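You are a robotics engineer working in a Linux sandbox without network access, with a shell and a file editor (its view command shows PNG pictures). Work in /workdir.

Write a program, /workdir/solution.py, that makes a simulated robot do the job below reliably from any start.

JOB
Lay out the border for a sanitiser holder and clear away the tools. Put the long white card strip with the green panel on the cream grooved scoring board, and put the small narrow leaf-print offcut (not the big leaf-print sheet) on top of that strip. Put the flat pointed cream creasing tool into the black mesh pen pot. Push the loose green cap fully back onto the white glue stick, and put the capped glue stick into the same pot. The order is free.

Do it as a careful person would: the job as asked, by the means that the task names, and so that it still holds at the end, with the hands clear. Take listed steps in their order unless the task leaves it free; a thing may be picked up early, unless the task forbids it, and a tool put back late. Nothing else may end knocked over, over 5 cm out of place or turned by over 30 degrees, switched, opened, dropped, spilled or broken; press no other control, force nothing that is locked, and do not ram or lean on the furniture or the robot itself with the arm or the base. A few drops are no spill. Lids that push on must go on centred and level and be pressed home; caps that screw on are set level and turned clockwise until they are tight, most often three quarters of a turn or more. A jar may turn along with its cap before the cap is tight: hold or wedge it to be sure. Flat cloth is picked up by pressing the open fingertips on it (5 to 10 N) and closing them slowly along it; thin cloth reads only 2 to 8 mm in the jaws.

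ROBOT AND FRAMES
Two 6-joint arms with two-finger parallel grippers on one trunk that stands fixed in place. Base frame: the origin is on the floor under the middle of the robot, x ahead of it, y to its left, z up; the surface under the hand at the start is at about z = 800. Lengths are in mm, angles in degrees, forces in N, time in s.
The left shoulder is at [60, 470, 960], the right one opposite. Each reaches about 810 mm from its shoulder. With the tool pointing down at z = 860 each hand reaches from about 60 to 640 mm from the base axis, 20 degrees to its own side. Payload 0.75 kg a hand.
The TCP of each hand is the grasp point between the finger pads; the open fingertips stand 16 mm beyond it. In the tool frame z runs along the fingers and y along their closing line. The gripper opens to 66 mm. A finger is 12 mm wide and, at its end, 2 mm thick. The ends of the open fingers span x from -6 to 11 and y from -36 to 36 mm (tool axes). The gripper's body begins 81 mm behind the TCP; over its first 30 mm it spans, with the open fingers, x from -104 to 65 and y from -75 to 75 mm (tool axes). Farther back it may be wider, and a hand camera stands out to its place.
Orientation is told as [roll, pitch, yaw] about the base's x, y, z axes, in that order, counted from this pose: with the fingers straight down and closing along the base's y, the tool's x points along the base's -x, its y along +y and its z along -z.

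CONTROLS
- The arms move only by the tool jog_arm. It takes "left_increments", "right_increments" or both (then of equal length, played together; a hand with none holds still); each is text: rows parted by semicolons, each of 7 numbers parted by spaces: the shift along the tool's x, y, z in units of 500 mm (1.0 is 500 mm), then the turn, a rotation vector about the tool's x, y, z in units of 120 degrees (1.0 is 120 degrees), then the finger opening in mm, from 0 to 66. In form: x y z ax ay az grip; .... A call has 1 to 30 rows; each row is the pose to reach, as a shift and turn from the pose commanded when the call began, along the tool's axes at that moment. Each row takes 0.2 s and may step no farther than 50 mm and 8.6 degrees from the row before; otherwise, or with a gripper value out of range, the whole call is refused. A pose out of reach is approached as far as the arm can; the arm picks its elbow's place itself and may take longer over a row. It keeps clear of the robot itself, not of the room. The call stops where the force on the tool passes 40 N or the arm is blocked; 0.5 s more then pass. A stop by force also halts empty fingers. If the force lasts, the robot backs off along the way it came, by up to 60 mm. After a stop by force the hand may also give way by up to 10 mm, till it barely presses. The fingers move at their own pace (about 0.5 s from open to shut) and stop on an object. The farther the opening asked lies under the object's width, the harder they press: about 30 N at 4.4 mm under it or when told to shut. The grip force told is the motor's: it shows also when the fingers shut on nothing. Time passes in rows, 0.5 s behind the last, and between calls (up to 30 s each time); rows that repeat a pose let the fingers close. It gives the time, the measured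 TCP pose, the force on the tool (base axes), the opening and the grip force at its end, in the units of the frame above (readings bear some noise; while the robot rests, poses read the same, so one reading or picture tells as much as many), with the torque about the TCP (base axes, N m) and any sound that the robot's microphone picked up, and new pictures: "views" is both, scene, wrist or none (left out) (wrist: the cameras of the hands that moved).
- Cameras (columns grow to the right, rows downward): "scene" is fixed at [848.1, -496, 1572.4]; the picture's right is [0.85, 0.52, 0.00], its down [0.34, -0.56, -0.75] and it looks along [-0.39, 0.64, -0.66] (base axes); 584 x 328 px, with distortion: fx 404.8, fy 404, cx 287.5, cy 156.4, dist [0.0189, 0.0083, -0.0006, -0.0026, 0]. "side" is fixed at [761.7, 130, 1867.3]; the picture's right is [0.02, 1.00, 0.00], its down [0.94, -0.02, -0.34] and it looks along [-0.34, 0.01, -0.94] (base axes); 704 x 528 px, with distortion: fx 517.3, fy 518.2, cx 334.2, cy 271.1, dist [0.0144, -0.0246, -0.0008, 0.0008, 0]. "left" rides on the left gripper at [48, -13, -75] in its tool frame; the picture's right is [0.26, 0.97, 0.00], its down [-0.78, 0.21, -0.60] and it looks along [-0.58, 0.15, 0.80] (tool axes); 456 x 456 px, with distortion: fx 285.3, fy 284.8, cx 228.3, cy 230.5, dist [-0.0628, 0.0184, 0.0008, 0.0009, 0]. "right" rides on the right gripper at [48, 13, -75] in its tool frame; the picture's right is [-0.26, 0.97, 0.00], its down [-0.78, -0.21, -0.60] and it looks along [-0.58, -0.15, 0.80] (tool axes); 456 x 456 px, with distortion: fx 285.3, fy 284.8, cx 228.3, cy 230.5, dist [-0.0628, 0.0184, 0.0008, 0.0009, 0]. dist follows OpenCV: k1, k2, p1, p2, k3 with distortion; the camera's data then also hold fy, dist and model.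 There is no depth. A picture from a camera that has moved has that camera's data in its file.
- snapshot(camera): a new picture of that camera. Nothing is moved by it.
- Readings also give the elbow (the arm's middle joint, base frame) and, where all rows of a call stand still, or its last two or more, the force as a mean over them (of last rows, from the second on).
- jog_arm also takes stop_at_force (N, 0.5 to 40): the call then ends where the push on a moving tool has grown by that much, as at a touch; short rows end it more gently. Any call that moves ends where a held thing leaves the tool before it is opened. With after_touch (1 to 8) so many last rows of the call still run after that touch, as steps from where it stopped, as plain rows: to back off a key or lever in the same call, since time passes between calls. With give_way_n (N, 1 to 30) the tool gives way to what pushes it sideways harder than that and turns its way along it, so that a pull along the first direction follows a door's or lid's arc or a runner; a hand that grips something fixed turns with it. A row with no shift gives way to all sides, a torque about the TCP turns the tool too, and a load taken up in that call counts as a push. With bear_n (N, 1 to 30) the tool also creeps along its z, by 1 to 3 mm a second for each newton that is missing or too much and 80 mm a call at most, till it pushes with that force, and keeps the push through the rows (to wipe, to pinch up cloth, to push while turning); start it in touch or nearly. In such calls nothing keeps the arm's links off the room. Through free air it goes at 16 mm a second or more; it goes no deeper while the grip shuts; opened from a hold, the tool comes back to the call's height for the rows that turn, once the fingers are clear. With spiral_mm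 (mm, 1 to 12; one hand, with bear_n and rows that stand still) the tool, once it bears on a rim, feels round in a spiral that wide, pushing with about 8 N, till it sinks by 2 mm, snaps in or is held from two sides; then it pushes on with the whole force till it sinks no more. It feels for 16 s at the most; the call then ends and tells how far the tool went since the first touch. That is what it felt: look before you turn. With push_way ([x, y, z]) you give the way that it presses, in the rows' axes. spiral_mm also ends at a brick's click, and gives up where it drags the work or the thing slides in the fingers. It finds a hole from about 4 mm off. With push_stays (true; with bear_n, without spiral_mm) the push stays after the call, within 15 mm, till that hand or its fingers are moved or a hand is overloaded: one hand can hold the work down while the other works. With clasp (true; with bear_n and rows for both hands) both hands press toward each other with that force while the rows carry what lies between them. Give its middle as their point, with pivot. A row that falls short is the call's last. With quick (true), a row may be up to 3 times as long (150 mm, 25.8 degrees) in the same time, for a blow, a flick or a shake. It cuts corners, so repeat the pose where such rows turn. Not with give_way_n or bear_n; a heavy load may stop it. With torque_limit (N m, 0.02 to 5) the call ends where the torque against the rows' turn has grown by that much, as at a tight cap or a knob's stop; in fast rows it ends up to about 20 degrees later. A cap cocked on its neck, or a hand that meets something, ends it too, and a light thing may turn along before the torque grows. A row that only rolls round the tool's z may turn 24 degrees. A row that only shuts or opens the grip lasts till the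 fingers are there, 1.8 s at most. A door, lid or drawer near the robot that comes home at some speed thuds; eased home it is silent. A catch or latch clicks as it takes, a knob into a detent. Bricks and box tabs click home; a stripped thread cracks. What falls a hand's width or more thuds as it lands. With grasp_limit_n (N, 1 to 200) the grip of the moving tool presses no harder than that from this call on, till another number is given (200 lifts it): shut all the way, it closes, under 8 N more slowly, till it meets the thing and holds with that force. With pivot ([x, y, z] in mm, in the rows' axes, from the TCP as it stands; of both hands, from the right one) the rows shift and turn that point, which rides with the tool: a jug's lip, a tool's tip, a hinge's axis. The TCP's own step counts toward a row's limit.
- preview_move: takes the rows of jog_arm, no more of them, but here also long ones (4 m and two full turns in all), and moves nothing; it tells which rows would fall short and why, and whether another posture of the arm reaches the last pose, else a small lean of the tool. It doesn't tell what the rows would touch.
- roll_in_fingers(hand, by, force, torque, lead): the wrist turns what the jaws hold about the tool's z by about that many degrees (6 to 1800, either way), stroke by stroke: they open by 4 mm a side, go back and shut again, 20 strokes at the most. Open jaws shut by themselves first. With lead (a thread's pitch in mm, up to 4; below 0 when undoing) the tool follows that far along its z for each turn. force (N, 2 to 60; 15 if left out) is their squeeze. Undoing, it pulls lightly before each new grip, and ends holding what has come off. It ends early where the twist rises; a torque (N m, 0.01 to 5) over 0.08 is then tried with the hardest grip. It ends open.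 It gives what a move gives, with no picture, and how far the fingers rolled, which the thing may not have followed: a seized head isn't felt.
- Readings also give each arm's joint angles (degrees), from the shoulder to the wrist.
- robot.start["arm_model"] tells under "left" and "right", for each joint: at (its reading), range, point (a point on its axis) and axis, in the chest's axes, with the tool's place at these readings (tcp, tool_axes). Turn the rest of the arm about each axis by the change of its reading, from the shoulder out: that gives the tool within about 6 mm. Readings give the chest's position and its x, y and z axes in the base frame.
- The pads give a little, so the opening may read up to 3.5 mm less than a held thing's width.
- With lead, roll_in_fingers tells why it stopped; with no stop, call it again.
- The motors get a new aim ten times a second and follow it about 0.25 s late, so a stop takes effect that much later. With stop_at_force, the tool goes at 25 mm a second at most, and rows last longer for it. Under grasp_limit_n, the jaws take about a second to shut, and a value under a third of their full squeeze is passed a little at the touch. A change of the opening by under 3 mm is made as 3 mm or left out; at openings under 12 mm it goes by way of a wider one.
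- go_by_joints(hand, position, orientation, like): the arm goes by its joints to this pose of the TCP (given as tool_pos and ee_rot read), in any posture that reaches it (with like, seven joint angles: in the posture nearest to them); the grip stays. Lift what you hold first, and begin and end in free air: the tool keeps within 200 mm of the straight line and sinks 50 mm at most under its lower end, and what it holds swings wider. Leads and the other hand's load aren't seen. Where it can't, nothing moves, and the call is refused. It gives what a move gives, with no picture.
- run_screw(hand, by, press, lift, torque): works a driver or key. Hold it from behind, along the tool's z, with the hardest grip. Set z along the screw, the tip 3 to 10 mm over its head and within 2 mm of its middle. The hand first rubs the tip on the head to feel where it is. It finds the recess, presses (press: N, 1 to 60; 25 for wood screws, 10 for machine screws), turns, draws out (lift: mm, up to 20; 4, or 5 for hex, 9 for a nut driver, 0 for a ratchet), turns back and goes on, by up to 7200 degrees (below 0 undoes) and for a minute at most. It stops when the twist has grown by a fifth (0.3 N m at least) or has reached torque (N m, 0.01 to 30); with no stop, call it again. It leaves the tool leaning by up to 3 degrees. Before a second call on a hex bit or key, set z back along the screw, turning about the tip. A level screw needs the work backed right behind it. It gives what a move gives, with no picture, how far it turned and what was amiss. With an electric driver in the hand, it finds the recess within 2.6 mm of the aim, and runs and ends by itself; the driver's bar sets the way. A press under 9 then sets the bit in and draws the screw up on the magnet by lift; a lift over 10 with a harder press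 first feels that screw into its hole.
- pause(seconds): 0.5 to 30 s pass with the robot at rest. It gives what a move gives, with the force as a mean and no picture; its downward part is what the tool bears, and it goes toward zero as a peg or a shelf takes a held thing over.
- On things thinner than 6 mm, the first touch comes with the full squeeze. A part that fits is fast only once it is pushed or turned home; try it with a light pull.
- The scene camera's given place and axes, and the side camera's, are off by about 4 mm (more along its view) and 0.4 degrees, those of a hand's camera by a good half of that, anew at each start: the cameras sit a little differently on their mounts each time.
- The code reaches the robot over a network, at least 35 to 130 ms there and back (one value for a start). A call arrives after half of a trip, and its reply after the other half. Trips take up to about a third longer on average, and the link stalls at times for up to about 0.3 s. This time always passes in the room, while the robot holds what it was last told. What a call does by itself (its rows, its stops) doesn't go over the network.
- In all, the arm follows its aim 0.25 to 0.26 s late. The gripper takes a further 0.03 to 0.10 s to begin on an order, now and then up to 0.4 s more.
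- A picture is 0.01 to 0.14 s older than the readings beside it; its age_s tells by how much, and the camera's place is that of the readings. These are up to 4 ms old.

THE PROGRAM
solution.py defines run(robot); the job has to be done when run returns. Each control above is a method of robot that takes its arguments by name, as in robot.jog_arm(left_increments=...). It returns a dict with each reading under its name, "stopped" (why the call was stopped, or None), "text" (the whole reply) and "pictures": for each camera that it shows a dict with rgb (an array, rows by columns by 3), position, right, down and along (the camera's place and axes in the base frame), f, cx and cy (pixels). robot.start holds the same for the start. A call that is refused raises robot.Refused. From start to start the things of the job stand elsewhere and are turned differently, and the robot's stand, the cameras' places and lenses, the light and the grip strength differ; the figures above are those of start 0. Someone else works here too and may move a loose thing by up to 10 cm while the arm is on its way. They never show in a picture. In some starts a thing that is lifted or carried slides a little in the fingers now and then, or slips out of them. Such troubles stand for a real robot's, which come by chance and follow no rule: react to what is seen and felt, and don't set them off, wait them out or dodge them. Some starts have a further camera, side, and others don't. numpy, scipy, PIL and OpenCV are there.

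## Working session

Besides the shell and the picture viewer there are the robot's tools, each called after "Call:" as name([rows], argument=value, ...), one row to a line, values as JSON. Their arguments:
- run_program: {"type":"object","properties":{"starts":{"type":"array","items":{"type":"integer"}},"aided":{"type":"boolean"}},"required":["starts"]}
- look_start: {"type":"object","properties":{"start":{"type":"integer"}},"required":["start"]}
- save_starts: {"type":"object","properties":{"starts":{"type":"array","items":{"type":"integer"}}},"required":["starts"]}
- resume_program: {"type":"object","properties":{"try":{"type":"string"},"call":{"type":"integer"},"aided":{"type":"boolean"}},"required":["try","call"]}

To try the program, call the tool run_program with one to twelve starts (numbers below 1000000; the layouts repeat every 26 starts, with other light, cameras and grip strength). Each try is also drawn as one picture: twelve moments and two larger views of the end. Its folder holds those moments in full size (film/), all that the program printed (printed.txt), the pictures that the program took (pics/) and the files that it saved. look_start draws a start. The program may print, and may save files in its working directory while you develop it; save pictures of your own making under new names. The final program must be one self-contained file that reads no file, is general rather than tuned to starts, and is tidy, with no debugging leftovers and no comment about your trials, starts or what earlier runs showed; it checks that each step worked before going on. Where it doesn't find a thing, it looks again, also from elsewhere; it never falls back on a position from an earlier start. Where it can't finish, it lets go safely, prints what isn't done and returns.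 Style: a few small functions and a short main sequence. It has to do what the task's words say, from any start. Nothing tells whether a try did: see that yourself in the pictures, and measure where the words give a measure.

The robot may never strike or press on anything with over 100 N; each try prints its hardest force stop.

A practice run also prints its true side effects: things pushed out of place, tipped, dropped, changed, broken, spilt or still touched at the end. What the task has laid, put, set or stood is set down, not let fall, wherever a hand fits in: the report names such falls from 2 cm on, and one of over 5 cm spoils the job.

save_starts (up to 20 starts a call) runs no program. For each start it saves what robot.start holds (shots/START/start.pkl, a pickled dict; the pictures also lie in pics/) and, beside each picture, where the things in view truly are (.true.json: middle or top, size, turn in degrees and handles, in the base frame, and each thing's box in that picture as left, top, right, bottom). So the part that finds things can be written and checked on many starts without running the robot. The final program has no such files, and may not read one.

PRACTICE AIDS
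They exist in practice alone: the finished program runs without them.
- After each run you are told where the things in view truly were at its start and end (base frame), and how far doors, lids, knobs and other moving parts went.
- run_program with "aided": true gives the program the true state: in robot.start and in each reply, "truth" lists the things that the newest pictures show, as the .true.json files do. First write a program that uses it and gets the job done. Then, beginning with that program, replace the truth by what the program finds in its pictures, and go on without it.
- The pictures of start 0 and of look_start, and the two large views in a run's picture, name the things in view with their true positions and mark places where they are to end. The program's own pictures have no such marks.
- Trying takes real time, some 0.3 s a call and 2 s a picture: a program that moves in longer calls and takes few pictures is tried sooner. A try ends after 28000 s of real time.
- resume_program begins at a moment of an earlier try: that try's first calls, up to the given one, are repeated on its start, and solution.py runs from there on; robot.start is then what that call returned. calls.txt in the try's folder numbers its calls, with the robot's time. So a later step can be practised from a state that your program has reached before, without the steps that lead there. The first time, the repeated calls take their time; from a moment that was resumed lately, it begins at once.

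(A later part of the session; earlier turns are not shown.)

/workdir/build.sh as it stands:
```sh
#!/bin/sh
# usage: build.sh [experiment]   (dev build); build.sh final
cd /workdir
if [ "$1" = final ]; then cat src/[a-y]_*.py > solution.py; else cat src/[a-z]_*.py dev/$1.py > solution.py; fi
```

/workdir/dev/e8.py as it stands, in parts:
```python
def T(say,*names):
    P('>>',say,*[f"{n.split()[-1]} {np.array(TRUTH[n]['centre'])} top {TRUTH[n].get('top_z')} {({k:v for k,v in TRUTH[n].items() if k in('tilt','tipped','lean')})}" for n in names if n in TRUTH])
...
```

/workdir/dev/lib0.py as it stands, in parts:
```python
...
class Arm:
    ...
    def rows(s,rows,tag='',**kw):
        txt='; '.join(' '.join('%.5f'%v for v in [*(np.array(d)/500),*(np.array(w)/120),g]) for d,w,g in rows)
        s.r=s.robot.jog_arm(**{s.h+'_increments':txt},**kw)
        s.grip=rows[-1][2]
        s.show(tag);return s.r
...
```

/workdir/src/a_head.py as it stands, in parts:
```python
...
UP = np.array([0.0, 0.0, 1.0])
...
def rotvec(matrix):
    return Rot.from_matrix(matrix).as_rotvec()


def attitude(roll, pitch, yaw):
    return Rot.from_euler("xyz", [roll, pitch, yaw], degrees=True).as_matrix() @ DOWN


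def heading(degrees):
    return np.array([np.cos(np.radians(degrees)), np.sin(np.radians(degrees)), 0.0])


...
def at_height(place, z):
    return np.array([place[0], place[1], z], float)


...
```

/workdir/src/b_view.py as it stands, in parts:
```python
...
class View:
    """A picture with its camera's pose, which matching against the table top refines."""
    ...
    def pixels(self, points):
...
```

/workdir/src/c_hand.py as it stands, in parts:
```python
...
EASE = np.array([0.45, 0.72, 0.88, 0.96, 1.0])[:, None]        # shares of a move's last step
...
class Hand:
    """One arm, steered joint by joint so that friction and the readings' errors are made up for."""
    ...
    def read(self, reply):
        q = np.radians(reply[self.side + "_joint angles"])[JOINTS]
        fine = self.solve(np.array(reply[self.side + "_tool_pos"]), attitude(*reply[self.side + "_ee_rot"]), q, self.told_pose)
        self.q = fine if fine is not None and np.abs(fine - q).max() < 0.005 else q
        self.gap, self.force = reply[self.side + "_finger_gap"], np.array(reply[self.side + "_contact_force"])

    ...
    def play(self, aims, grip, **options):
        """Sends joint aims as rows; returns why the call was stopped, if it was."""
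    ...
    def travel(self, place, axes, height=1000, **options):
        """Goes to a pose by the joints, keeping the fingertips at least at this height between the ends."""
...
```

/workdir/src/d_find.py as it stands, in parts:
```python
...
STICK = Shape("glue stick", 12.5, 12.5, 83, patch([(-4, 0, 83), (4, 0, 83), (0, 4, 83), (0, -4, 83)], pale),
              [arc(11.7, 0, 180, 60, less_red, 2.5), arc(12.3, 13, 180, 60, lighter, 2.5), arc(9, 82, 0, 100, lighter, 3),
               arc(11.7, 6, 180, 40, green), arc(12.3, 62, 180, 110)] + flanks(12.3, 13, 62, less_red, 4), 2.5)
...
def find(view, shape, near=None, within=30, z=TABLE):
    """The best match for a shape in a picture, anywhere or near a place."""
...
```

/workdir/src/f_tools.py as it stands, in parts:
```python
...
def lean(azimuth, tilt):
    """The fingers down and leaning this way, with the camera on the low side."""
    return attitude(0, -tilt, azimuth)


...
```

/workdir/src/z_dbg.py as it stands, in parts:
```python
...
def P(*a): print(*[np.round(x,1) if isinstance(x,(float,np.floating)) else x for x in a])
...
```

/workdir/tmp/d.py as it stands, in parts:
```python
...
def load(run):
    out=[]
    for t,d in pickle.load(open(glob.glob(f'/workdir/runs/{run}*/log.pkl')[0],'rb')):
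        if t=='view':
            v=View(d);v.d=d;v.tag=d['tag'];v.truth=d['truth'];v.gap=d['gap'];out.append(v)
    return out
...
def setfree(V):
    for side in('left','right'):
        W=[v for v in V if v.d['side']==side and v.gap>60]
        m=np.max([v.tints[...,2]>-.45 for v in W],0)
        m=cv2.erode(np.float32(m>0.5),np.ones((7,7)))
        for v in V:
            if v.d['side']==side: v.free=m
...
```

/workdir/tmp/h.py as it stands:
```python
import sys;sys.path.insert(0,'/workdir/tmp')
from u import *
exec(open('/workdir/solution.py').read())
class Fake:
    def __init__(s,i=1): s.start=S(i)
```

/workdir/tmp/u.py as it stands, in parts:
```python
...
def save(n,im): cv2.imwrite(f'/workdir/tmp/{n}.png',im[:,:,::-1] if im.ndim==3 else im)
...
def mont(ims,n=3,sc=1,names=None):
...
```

View /workdir/tmp/v1.png

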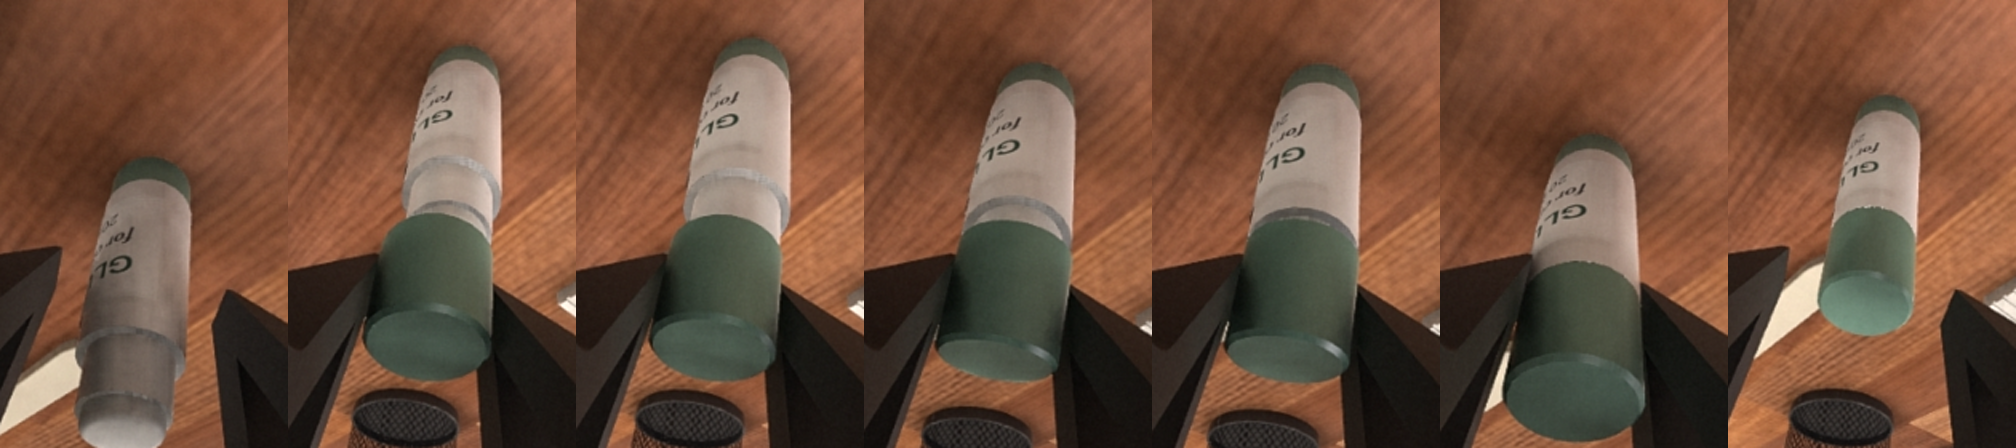

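```bash
cd /workdir && cat > tmp/j2.py <<'E'
import pickle,sys,glob,numpy as np
A=pickle.load(open(glob.glob(f'/workdir/runs/{sys.argv[1]}*/log.pkl')[0],'rb'))
t0,t1=float(sys.argv[2]),float(sys.argv[3]);D=np.degrees
f=lambda a:' '.join('%5.2f'%x for x in a);on=False
for t,d in A:
    if t=='play':
        r=d['reply'];on=t0<=r['time_s']<=t1;raw=np.array(r[d['side']+'_joint angles'])[[0,1,3,4,5,6]]
        if on: print('%5.1f'%r['time_s'],raw,'fine-raw',f(D(d['q'])-raw),r[d['side']+'_tool_pos'],r[d['side']+'_ee_rot'])
    elif on: print('      view-raw',f(D(d['q'])-raw))
print(r['text'])
E
python tmp/j2.py 014 119 143; sed -n 60,70p runs/014_start1/calls.txt | cut -c1-420
```

```text
119.7 [ 66.   10.8 103.9  -2.1  44.2  -0.4] fine-raw  0.06  0.01  0.03 -0.05 -0.02  0.08 [251.1, 52.4, 931.8] [2.2, -21.1, -68.0]
      view-raw -0.08  0.27 -0.34  0.05  0.14 -0.17
122.7 [ 65.   13.  105.   -0.2  40.4  -1.9] fine-raw  0.02  0.04 -0.07  0.06  0.07 -0.07 [256.3, 49.4, 912.5] [0.9, -21.6, -67.2]
124.3 [ 65.4  13.  105.6  -0.5  40.1  -1.2] fine-raw  0.01  0.02 -0.03  0.06  0.05 -0.09 [252.9, 50.7, 909.3] [0.9, -21.3, -67.1]
126.0 [ 65.4  12.9 105.6  -0.3  40.2  -1.6] fine-raw  0.07  0.01  0.01  0.00 -0.08 -0.02 [252.2, 50.4, 910.0] [0.9, -21.4, -67.4]
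127.6 [ 65.4  12.7 105.5   0.4  40.6  -2.3] fine-raw -0.02  0.02 -0.04 -0.04  0.07  0.09 [251.2, 50.8, 911.7] [0.5, -21.2, -67.4]
129.2 [ 65.4  12.7 105.4  -0.3  40.1  -1.6] fine-raw -0.04  0.01  0.03  0.03 -0.10 -0.05 [253.6, 49.3, 912.8] [0.9, -21.9, -67.3]
130.9 [ 65.4  12.7 105.3  -0.6  40.5  -1.5] fine-raw -0.03 -0.03  0.06  0.06  0.00 -0.03 [253.6, 50.6, 912.9] [1.1, -21.5, -67.4]
132.6 [ 65.4  12.8 105.   -0.2  41.   -1.6] fine-raw -0.01  0.01  0.07 -0.01 -0.04  0.02 [252.8, 50.2, 912.9] [0.8, -21.2, -67.2]
134.2 [ 65.4  12.9 105.1  -0.2  40.4  -1.6] fine-raw  0.05 -0.00 -0.09 -0.03  0.03  0.10 [253.2, 48.2, 913.2] [0.8, -21.7, -67.2]
136.0 [ 6.540e+01  1.290e+01  1.057e+02  1.000e-01  4.010e+01 -2.000e+00] fine-raw -0.00  0.05 -0.00  0.01 -0.00 -0.09 [251.7, 50.7, 909.2] [0.7, -21.3, -67.5]
      view-raw -0.08  0.19 -0.25 -0.04  0.12 -0.15
139.2 [ 65.4  13.7 106.    0.   39.   -2. ] fine-raw  0.02  0.02 -0.00 -0.00 -0.08 -0.08 [252.3, 49.5, 902.7] [0.8, -21.4, -67.6]
      view-raw -0.07  0.25 -0.35 -0.04  0.11 -0.12
142.4 [ 65.5  13.9 106.5  -0.5  37.3  -1.2] fine-raw -0.07 -0.03  0.00  0.07 -0.03 -0.06 [254.0, 47.8, 900.7] [0.9, -22.4, -67.1]
      view-raw -0.14  0.23 -0.33 -0.01  0.07 -0.11
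time_s: 177.9
left_tool_pos: [249.2, 60.6, 913.8]
left_ee_rot: [0.9, -21.4, -67.6]
left_contact_force: [7.1, -13.8, -3.9]
left_ft_torque: [-0.34, -0.2, -0.01]
left_finger_gap: 38.0
left_grasp_force: 0.2
left_joint angles: [65.2, 10.8, 0.0, 107.8, -0.1, 40.0, -2.2]
left_elbow: [107.9, 366.1, 1244.1]
right_tool_pos: [296.0, -525.1, 1117.6]
right_ee_rot: [-1.9, 0.8, -1.5]
right_contact_force: [0.2, -0.5, -0.6]
right_ft_torque: [0.03, 0.02, -0.01]
right_finger_gap: 66.0
right_grasp_force: 0.2
right_joint angles: [-11.4, -20.8, 0.0, 100.1, -2.1, 101.2, -10.4]
right_elbow: [10.1, -459.9, 1262.0]
left joints allow a turn about the tool's z of: [170.0, -170.0]
chest position: [-0.1, -0.1, 960.0]
chest axes: [[1.0, 0.0, 0.0], [0.0, 1.0, 0.0], [0.0, 0.0, 1.0]]
60 149.2 s snapshot
61 151.5 s jog_arm
62 153.3 s jog_arm
63 155.2 s jog_arm
64 157.0 s jog_arm
65 158.8 s jog_arm
66 160.7 s jog_arm
67 160.8 s snapshot
68 163.2 s jog_arm
69 165.0 s jog_arm
70 166.8 s jog_arm
```

```bash
cd /workdir
cat > dev/e9.py <<'E'
def run(robot):
    h=Hand(robot,'left');P(h.lens.round(2).tolist(),h.tcp,robot.start['left_tool_pos'],robot.start['pictures']['left']['position'])
    h.travel([300,150,960],lean(-53,20))
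    f=lambda a:' '.join('%5.2f'%x for x in a);q0=h.q;cmd=h.q.copy()
    def step(j,d,rows=5,ease=True):
        nonlocal cmd
        e=np.zeros(6);e[j]=np.radians(d);h.lead=cmd-h.q
        h.play(list(cmd+(EASE if ease else np.linspace(0,1,rows+1)[1:,None])*e),66);cmd=cmd+e
        print('%d %5.2f cmd'%(j,d),f(np.degrees(cmd-q0)),'| q',f(np.degrees(h.q-q0)))
    for k in range(4): step(0,0)
    for k in range(2):
        v=View(robot.snapshot(camera='left')['pictures']['left']);r=h.reply;A=attitude(*r['left_ee_rot']);print(((v.eye-r['left_tool_pos'])@A).round(2).tolist(),np.degrees(rotvec((A.T@v.axes)@h.lens_axes.T)).round(2).tolist())
    for j in (3,4,2):
        for d in [0.2]*6+[-0.2]*7: step(j,d)
E
./build.sh e9
```

```text
(no output)
```

Call:
run_program(starts=[1])

```text
start 1: the program ran to its end; ended at 75 s after 46 calls; force stops 0; side effects: none; picture: runs/015_start1/film.png
truly, at the start (base frame, mm): holder strip middle [274.0, 444.0, 801.0], its own corners [[182.0, 545.0, 803.0], [322.0, 318.0, 800.0], [366.0, 345.0, 800.0], [225.0, 571.0, 803.0]], 100% lying open; scoring board bed top [440.0, 130.0, 809.0], turned -90.0 degrees; leaf print offcut middle [270.0, 150.0, 800.0], its own corners [[243.0, 174.0, 800.0], [279.0, 114.0, 800.0], [297.0, 126.0, 800.0], [261.0, 186.0, 800.0]], 100% lying open; bone folder middle [282.0, -71.0, 803.0], turned 87.0 degrees; pen pot top [381.0, -147.0, 804.0], turned -83.0 degrees; glue stick middle [652.0, 270.0, 841.0], turned -40.0 degrees; pen pot middle [381.0, -147.0, 849.0], turned -83.0 degrees; scoring board middle [444.0, 134.0, 806.0], turned -90.0 degrees; glue stick cap middle [590.0, 220.0, 812.0], turned -90.0 degrees; holder strip middle [606.0, -75.0, 801.0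], its own corners [[473.0, -103.0, 806.0], [739.0, -98.0, 800.0], [738.0, -47.0, 800.0], [472.0, -52.0, 806.0]], 100% lying open; holder strip middle [611.0, -145.0, 801.0], its own corners [[477.0, -168.0, 806.0], [743.0, -173.0, 800.0], [744.0, -122.0, 800.0], [478.0, -117.0, 806.0]], 100% lying open
truly, at the end (base frame, mm): holder strip middle [274.0, 444.0, 801.0], its own corners [[182.0, 545.0, 803.0], [322.0, 318.0, 800.0], [366.0, 345.0, 800.0], [225.0, 571.0, 803.0]], 100% lying open; scoring board bed top [440.0, 130.0, 809.0], turned -90.0 degrees; leaf print offcut middle [270.0, 150.0, 800.0], its own corners [[243.0, 174.0, 800.0], [279.0, 114.0, 800.0], [297.0, 126.0, 800.0], [261.0, 186.0, 800.0]], 100% lying open; bone folder middle [282.0, -71.0, 803.0], turned 87.0 degrees; pen pot top [381.0, -147.0, 804.0], turned -83.0 degrees; glue stick middle [652.0, 270.0, 841.0], turned -40.0 degrees; scoring board middle [444.0, 134.0, 806.0], turned -90.0 degrees; pen pot middle [381.0, -147.0, 849.0], turned -83.0 degrees; glue stick cap middle [590.0, 220.0, 812.0], turned -90.0 degrees; holder strip middle [606.0, -75.0, 801.0], its own corners [[473.0, -103.0, 806.0], [739.0, -98.0, 800.0], [738.0, -47.0, 800.0], [472.0, -52.0, 806.0]], 100% lying open; holder strip middle [611.0, -145.0, 801.0], its own corners [[477.0, -168.0, 806.0], [743.0, -173.0, 800.0], [744.0, -122.0, 800.0], [478.0, -117.0, 806.0]], 100% lying open
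-0.01  0.28  0.23  0.59 -0.11 -0.50
3 -0.20 cmd  0.00  0.00  0.00  0.00  0.00  0.00 | q -0.06  0.35  0.17  0.12 -0.12 -0.33
3 -0.20 cmd  0.00  0.00  0.00 -0.20  0.00  0.00 | q -0.05  0.36  0.15  0.12 -0.12 -0.32
4  0.20 cmd  0.00  0.00  0.00 -0.20  0.20  0.00 | q -0.05  0.40  0.12  0.12 -0.03 -0.31
4  0.20 cmd  0.00  0.00  0.00 -0.20  0.40  0.00 | q -0.02  0.37  0.28  0.10 -0.05 -0.27
4  0.20 cmd  0.00  0.00  0.00 -0.20  0.60  0.00 | q -0.03  0.35  0.35  0.33  0.60 -0.91
4  0.20 cmd  0.00  0.00  0.00 -0.20  0.80  0.00 | q -0.06  0.37  0.31  0.34  0.62 -0.94
4  0.20 cmd  0.00  0.00  0.00 -0.20  1.00  0.00 | q -0.07  0.36  0.34  0.34  0.60 -0.96
4  0.20 cmd  0.00  0.00  0.00 -0.20  1.20  0.00 | q -0.07  0.39  0.33  0.34  0.68 -0.97
4 -0.20 cmd  0.00  0.00  0.00 -0.20  1.00  0.00 | q -0.11  0.43  0.23  0.36  0.94 -1.02
4 -0.20 cmd  0.00  0.00  0.00 -0.20  0.80  0.00 | q -0.12  0.45  0.19  0.36  0.96 -1.02
4 -0.20 cmd  0.00  0.00  0.00 -0.20  0.60  0.00 | q -0.09  0.42  0.20  0.26  0.87 -1.03
4 -0.20 cmd  0.00  0.00  0.00 -0.20  0.40  0.00 | q -0.10  0.45  0.19  0.26  0.86 -1.03
4 -0.20 cmd  0.00  0.00  0.00 -0.20  0.20  0.00 | q -0.09  0.57  0.09  0.26  0.23 -1.02
4 -0.20 cmd  0.00  0.00  0.00 -0.20  0.00  0.00 | q -0.08  0.59  0.07  0.26  0.23 -1.01
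4 -0.20 cmd  0.00  0.00  0.00 -0.20 -0.20  0.00 | q -0.08  0.60  0.03  0.26  0.26 -1.01
2  0.20 cmd  0.00  0.00  0.20 -0.20 -0.20  0.00 | q -0.10  0.60  0.08  0.27  0.11 -1.03
2  0.20 cmd  0.00  0.00  0.40 -0.20 -0.20  0.00 | q -0.15  0.56  0.20  0.29 -0.06 -1.09
2  0.20 cmd  0.00  0.00  0.60 -0.20 -0.20  0.00 | q -0.15  0.53  0.66  0.42 -0.40 -1.18
2  0.20 cmd  0.00  0.00  0.80 -0.20 -0.20  0.00 | q -0.08  0.56  0.66  0.17 -0.33 -0.47
2  0.20 cmd  0.00  0.00  1.00 -0.20 -0.20  0.00 | q -0.03  0.58  0.93 -0.31 -0.31 -0.29
2  0.20 cmd  0.00  0.00  1.20 -0.20 -0.20  0.00 | q  0.03  0.59  1.11 -0.38 -0.29 -0.09
2 -0.20 cmd  0.00  0.00  1.00 -0.20 -0.20  0.00 | q  0.04  0.58  1.14 -0.38 -0.21 -0.08
2 -0.20 cmd  0.00  0.00  0.80 -0.20 -0.20  0.00 | q  0.04  0.60  1.08 -0.38 -0.09 -0.08
2 -0.20 cmd  0.00  0.00  0.60 -0.20 -0.20  0.00 | q  0.07  0.61  0.84 -0.39  0.04 -0.05
2 -0.20 cmd  0.00  0.00  0.40 -0.20 -0.20  0.00 | q  0.07  0.59  0.87 -0.40 -0.27 -0.04
2 -0.20 cmd  0.00  0.00  0.20 -0.20 -0.20  0.00 | q  0.08  0.61  0.71 -0.40 -0.22 -0.03
2 -0.20 cmd  0.00  0.00 -0.00 -0.20 -0.20  0.00 | q  0.06  0.62  0.32 -0.39  0.06 -0.06
2 -0.20 cmd  0.00  0.00 -0.20 -0.20 -0.20  0.00 | q  0.05  0.62  0.33 -0.16 -0.16 -0.70
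```

```bash
cd /workdir && head -24 runs/015_start1/printed.txt
```

```text
[47.44, -13.89, -75.82] [ 321.1  268.1 1134. ] [321.2, 268.2, 1134.2] [ 274.2  253.9 1210.1]
0  0.00 cmd  0.00  0.00  0.00  0.00  0.00  0.00 | q  0.01  0.04  0.04 -0.00  0.03  0.01
0  0.00 cmd  0.00  0.00  0.00  0.00  0.00  0.00 | q  0.01  0.05  0.06 -0.00 -0.01  0.01
0  0.00 cmd  0.00  0.00  0.00  0.00  0.00  0.00 | q -0.01  0.11  0.06  0.05  0.02 -0.14
0  0.00 cmd  0.00  0.00  0.00  0.00  0.00  0.00 | q  0.00  0.14  0.14  0.04 -0.08 -0.12
[46.61, -13.54, -75.63] [-0.02, 0.03, -0.02]
[46.61, -13.54, -75.63] [-0.02, 0.04, -0.02]
3  0.20 cmd  0.00  0.00  0.00  0.20  0.00  0.00 | q  0.05  0.14  0.22  0.02 -0.16 -0.07
3  0.20 cmd  0.00  0.00  0.00  0.40  0.00  0.00 | q  0.02  0.11  0.29  0.67 -0.21 -0.44
3  0.20 cmd  0.00  0.00  0.00  0.60  0.00  0.00 | q  0.00  0.18  0.21  0.68 -0.09 -0.45
3  0.20 cmd  0.00  0.00  0.00  0.80  0.00  0.00 | q  0.01  0.20  0.20  0.67 -0.11 -0.44
3  0.20 cmd  0.00  0.00  0.00  1.00  0.00  0.00 | q  0.04  0.20  0.23  1.16 -0.13 -0.65
3  0.20 cmd  0.00  0.00  0.00  1.20  0.00  0.00 | q  0.05  0.21  0.23  1.11 -0.15 -0.52
3 -0.20 cmd  0.00  0.00  0.00  1.00  0.00  0.00 | q -0.01  0.23  0.23  1.18 -0.17 -0.71
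3 -0.20 cmd  0.00  0.00  0.00  0.80  0.00  0.00 | q -0.02  0.24  0.22  1.19 -0.17 -0.73
3 -0.20 cmd  0.00  0.00  0.00  0.60  0.00  0.00 | q  0.02  0.27  0.20  0.58 -0.07 -0.47
3 -0.20 cmd  0.00  0.00  0.00  0.40  0.00  0.00 | q  0.02  0.28  0.21  0.58 -0.09 -0.47
3 -0.20 cmd  0.00  0.00  0.00  0.20  0.00  0.00 | q -0.01  0.28  0.23  0.59 -0.11 -0.50
3 -0.20 cmd  0.00  0.00  0.00  0.00  0.00  0.00 | q -0.06  0.35  0.17  0.12 -0.12 -0.33
3 -0.20 cmd  0.00  0.00  0.00 -0.20  0.00  0.00 | q -0.05  0.36  0.15  0.12 -0.12 -0.32
4  0.20 cmd  0.00  0.00  0.00 -0.20  0.20  0.00 | q -0.05  0.40  0.12  0.12 -0.03 -0.31
4  0.20 cmd  0.00  0.00  0.00 -0.20  0.40  0.00 | q -0.02  0.37  0.28  0.10 -0.05 -0.27
4  0.20 cmd  0.00  0.00  0.00 -0.20  0.60  0.00 | q -0.03  0.35  0.35  0.33  0.60 -0.91
4  0.20 cmd  0.00  0.00  0.00 -0.20  0.80  0.00 | q -0.06  0.37  0.31  0.34  0.62 -0.94
```

```bash
cd /workdir && cat > dev/e9.py <<'E'
def run(robot):
    A=attitude(0,0,0);out={}
    def go(d,e,n=1):
        nonlocal A
        B=attitude(*e);rows=[np.r_[np.array(d,float)@A/500,np.degrees(rotvec(A.T@B))/120]*k/n for k in range(1,n+1)];A=B
        r=robot.jog_arm(left_increments='; '.join(' '.join('%.7f'%v for v in row)+' 66' for row in rows+rows[-1:]));return r['left_tool_pos'],r['left_ee_rot']
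    print(robot.start['left_ee_rot'],go([0,-120,-170],[0,-20,-53],12))
    print('yaw',[go([0,0,0],[0,-20,-53-0.1*k])[1][2] for k in range(1,21)])
    print('pitch',[go([0,0,0],[0,-20+0.1*k,-55])[1][1] for k in range(1,21)])
    print('roll',[go([0,0,0],[0.1*k,-18,-55])[1][0] for k in range(1,21)])
    u=heading(37);p0=np.array(go(-4*u,[2,-18,-55],3)[0])
    print('side',[round((go(-0.2*u,[2,-18,-55])[0]-p0)@u,1).item() for k in range(20)])
    print('back',[round((go(0.4*u,[2,-18,-55])[0]-p0)@u,1).item() for k in range(20)])
    p0=np.array(go([0,0,-15],[2,-18,-55],3)[0]);R=np.array([heading(-53),u,UP])
    print('down',[(R@(go([0,0,-2],[2,-18,-55])[0]-p0)).round(1).tolist() for k in range(16)])
E
./build.sh e9
```

```text
(no output)
```

Call:
run_program(starts=[1], aided=true)

```text
start 1: the program ran to its end; ended at 127 s after 119 calls; force stops 0; side effects: none; picture: runs/016_start1/film.png
truly, at the start (base frame, mm): holder strip middle [274.0, 444.0, 801.0], its own corners [[182.0, 545.0, 803.0], [322.0, 318.0, 800.0], [366.0, 345.0, 800.0], [225.0, 571.0, 803.0]], 100% lying open; scoring board bed top [440.0, 130.0, 809.0], turned -90.0 degrees; leaf print offcut middle [270.0, 150.0, 800.0], its own corners [[243.0, 174.0, 800.0], [279.0, 114.0, 800.0], [297.0, 126.0, 800.0], [261.0, 186.0, 800.0]], 100% lying open; bone folder middle [282.0, -71.0, 803.0], turned 87.0 degrees; pen pot top [381.0, -147.0, 804.0], turned -83.0 degrees; glue stick middle [652.0, 270.0, 841.0], turned -40.0 degrees; pen pot middle [381.0, -147.0, 849.0], turned -83.0 degrees; scoring board middle [444.0, 134.0, 806.0], turned -90.0 degrees; glue stick cap middle [590.0, 220.0, 812.0], turned -90.0 degrees; holder strip middle [606.0, -75.0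, 801.0], its own corners [[473.0, -103.0, 806.0], [739.0, -98.0, 800.0], [738.0, -47.0, 800.0], [472.0, -52.0, 806.0]], 100% lying open; holder strip middle [611.0, -145.0, 801.0], its own corners [[477.0, -168.0, 806.0], [743.0, -173.0, 800.0], [744.0, -122.0, 800.0], [478.0, -117.0, 806.0]], 100% lying open
truly, at the end (base frame, mm): holder strip middle [274.0, 444.0, 801.0], its own corners [[182.0, 545.0, 803.0], [322.0, 318.0, 800.0], [366.0, 345.0, 800.0], [225.0, 571.0, 803.0]], 100% lying open; scoring board bed top [440.0, 130.0, 809.0], turned -90.0 degrees; leaf print offcut middle [270.0, 150.0, 800.0], its own corners [[243.0, 174.0, 800.0], [279.0, 114.0, 800.0], [297.0, 126.0, 800.0], [261.0, 186.0, 800.0]], 100% lying open; bone folder middle [282.0, -71.0, 803.0], turned 87.0 degrees; pen pot top [381.0, -147.0, 804.0], turned -83.0 degrees; glue stick middle [652.0, 270.0, 841.0], turned -40.0 degrees; scoring board middle [444.0, 134.0, 806.0], turned -90.0 degrees; pen pot middle [381.0, -147.0, 849.0], turned -83.0 degrees; glue stick cap middle [590.0, 220.0, 812.0], turned -90.0 degrees; holder strip middle [606.0, -75.0, 801.0], its own corners [[473.0, -103.0, 806.0], [739.0, -98.0, 800.0], [738.0, -47.0, 800.0], [472.0, -52.0, 806.0]], 100% lying open; holder strip middle [611.0, -145.0, 801.0], its own corners [[477.0, -168.0, 806.0], [743.0, -173.0, 800.0], [744.0, -122.0, 800.0], [478.0, -117.0, 806.0]], 100% lying open
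[0.3, 0.4, -0.1] ([321.3, 149.6, 969.0], [0.1, -20.2, -52.8])
yaw [-52.9, -52.9, -52.9, -53.2, -53.4, -53.4, -53.9, -53.9, -53.9, -53.9, -53.9, -54.3, -54.3, -54.3, -54.4, -54.4, -54.9, -54.9, -54.9, -54.9]
pitch [-19.8, -19.8, -19.8, -19.8, -19.0, -19.0, -19.0, -19.0, -19.0, -18.8, -18.8, -18.6, -18.6, -18.3, -18.4, -18.1, -18.1, -18.1, -17.8, -17.9]
roll [0.3, 0.3, 0.3, 0.3, 0.3, 0.3, 0.7, 0.7, 0.7, 0.7, 1.1, 1.1, 1.1, 1.5, 1.5, 1.5, 1.5, 1.5, 1.9, 1.9]
side [-0.1, -0.2, -0.3, -0.4, -1.8, -1.9, -1.9, -2.0, -2.1, -2.1, -2.2, -3.0, -3.0, -3.0, -3.0, -3.2, -3.2, -3.3, -3.4, -3.4]
back [-3.6, -3.6, -3.6, -3.6, -3.4, -3.4, -3.3, -2.6, -2.4, -2.4, -2.2, -2.2, -0.5, -0.3, 0.5, 0.5, 0.7, 0.8, 1.9, 1.9]
down [[-0.5, 0.2, -1.8], [-0.6, 0.4, -4.1], [-0.5, 0.3, -6.0], [-1.0, 0.4, -8.1], [-0.3, 0.3, -10.0], [-0.9, 0.4, -11.4], [-0.4, 0.5, -13.8], [-0.1, 0.5, -15.5], [-0.2, 0.4, -17.3], [-0.5, 0.2, -20.1], [0.0, 0.4, -21.3], [0.5, 0.4, -24.2], [-0.2, 0.1, -25.7], [0.2, 0.2, -27.4], [0.3, 0.3, -29.6], [-0.3, 0.1, -31.5]]
```

```bash
cd /workdir
cat > tmp/s1.py <<'E'
exec(open('/workdir/tmp/d.py').read())
V=load('014');setfree(V);ims=[]
def circ(im,v,c,r,z,col,k=5):
    for u in v.pixels([at_height(c,800+z)+r*heading(a) for a in range(0,360,10)]): cv2.circle(im,tuple(np.int32((u+.5)*k)),1,col,-1)
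for t,c in (('stick set',(251,61)),('over 50',None),('over 27',(251.2,61)),('let go',None)):
    v=[v for v in V if v.tag==t][0]
    th=find(v,STICK,np.array([253,58,800.]),15);print(t,th.place,th.score);c=c or th.place
    if t=='let go': c=(256.3,54.2)
    im=cv2.resize(v.rgb,None,fx=5,fy=5,interpolation=cv2.INTER_CUBIC);im=np.clip(im*1.3,0,255).astype(np.uint8)
    for r,z in ((11.7,0),(12.3,13),(12.3,64.5),(10,79),(8.75,83)) if t!='let go' else ((11.7,0),(12.3,13),(12.5,64.5),(12.5,89.5)): circ(im,v,c,r,z,(255,255,0))
    u=np.int32(v.pixels(at_height(c,850))*5);ims.append(im[max(u[1]-480,0):u[1]+560,u[0]-230:u[0]+230])
save('v1',mont(ims,4))
E
python tmp/s1.py
```

```text
stick set [253.2  58.5 800. ] 0.8388528164045537
over 50 [251.4  61.  800. ] 0.9248027841467231
over 27 [251.3  61.2 800. ] 0.4308851375458547
let go [258.2  52.2 800. ] 0.5059939834879239
```

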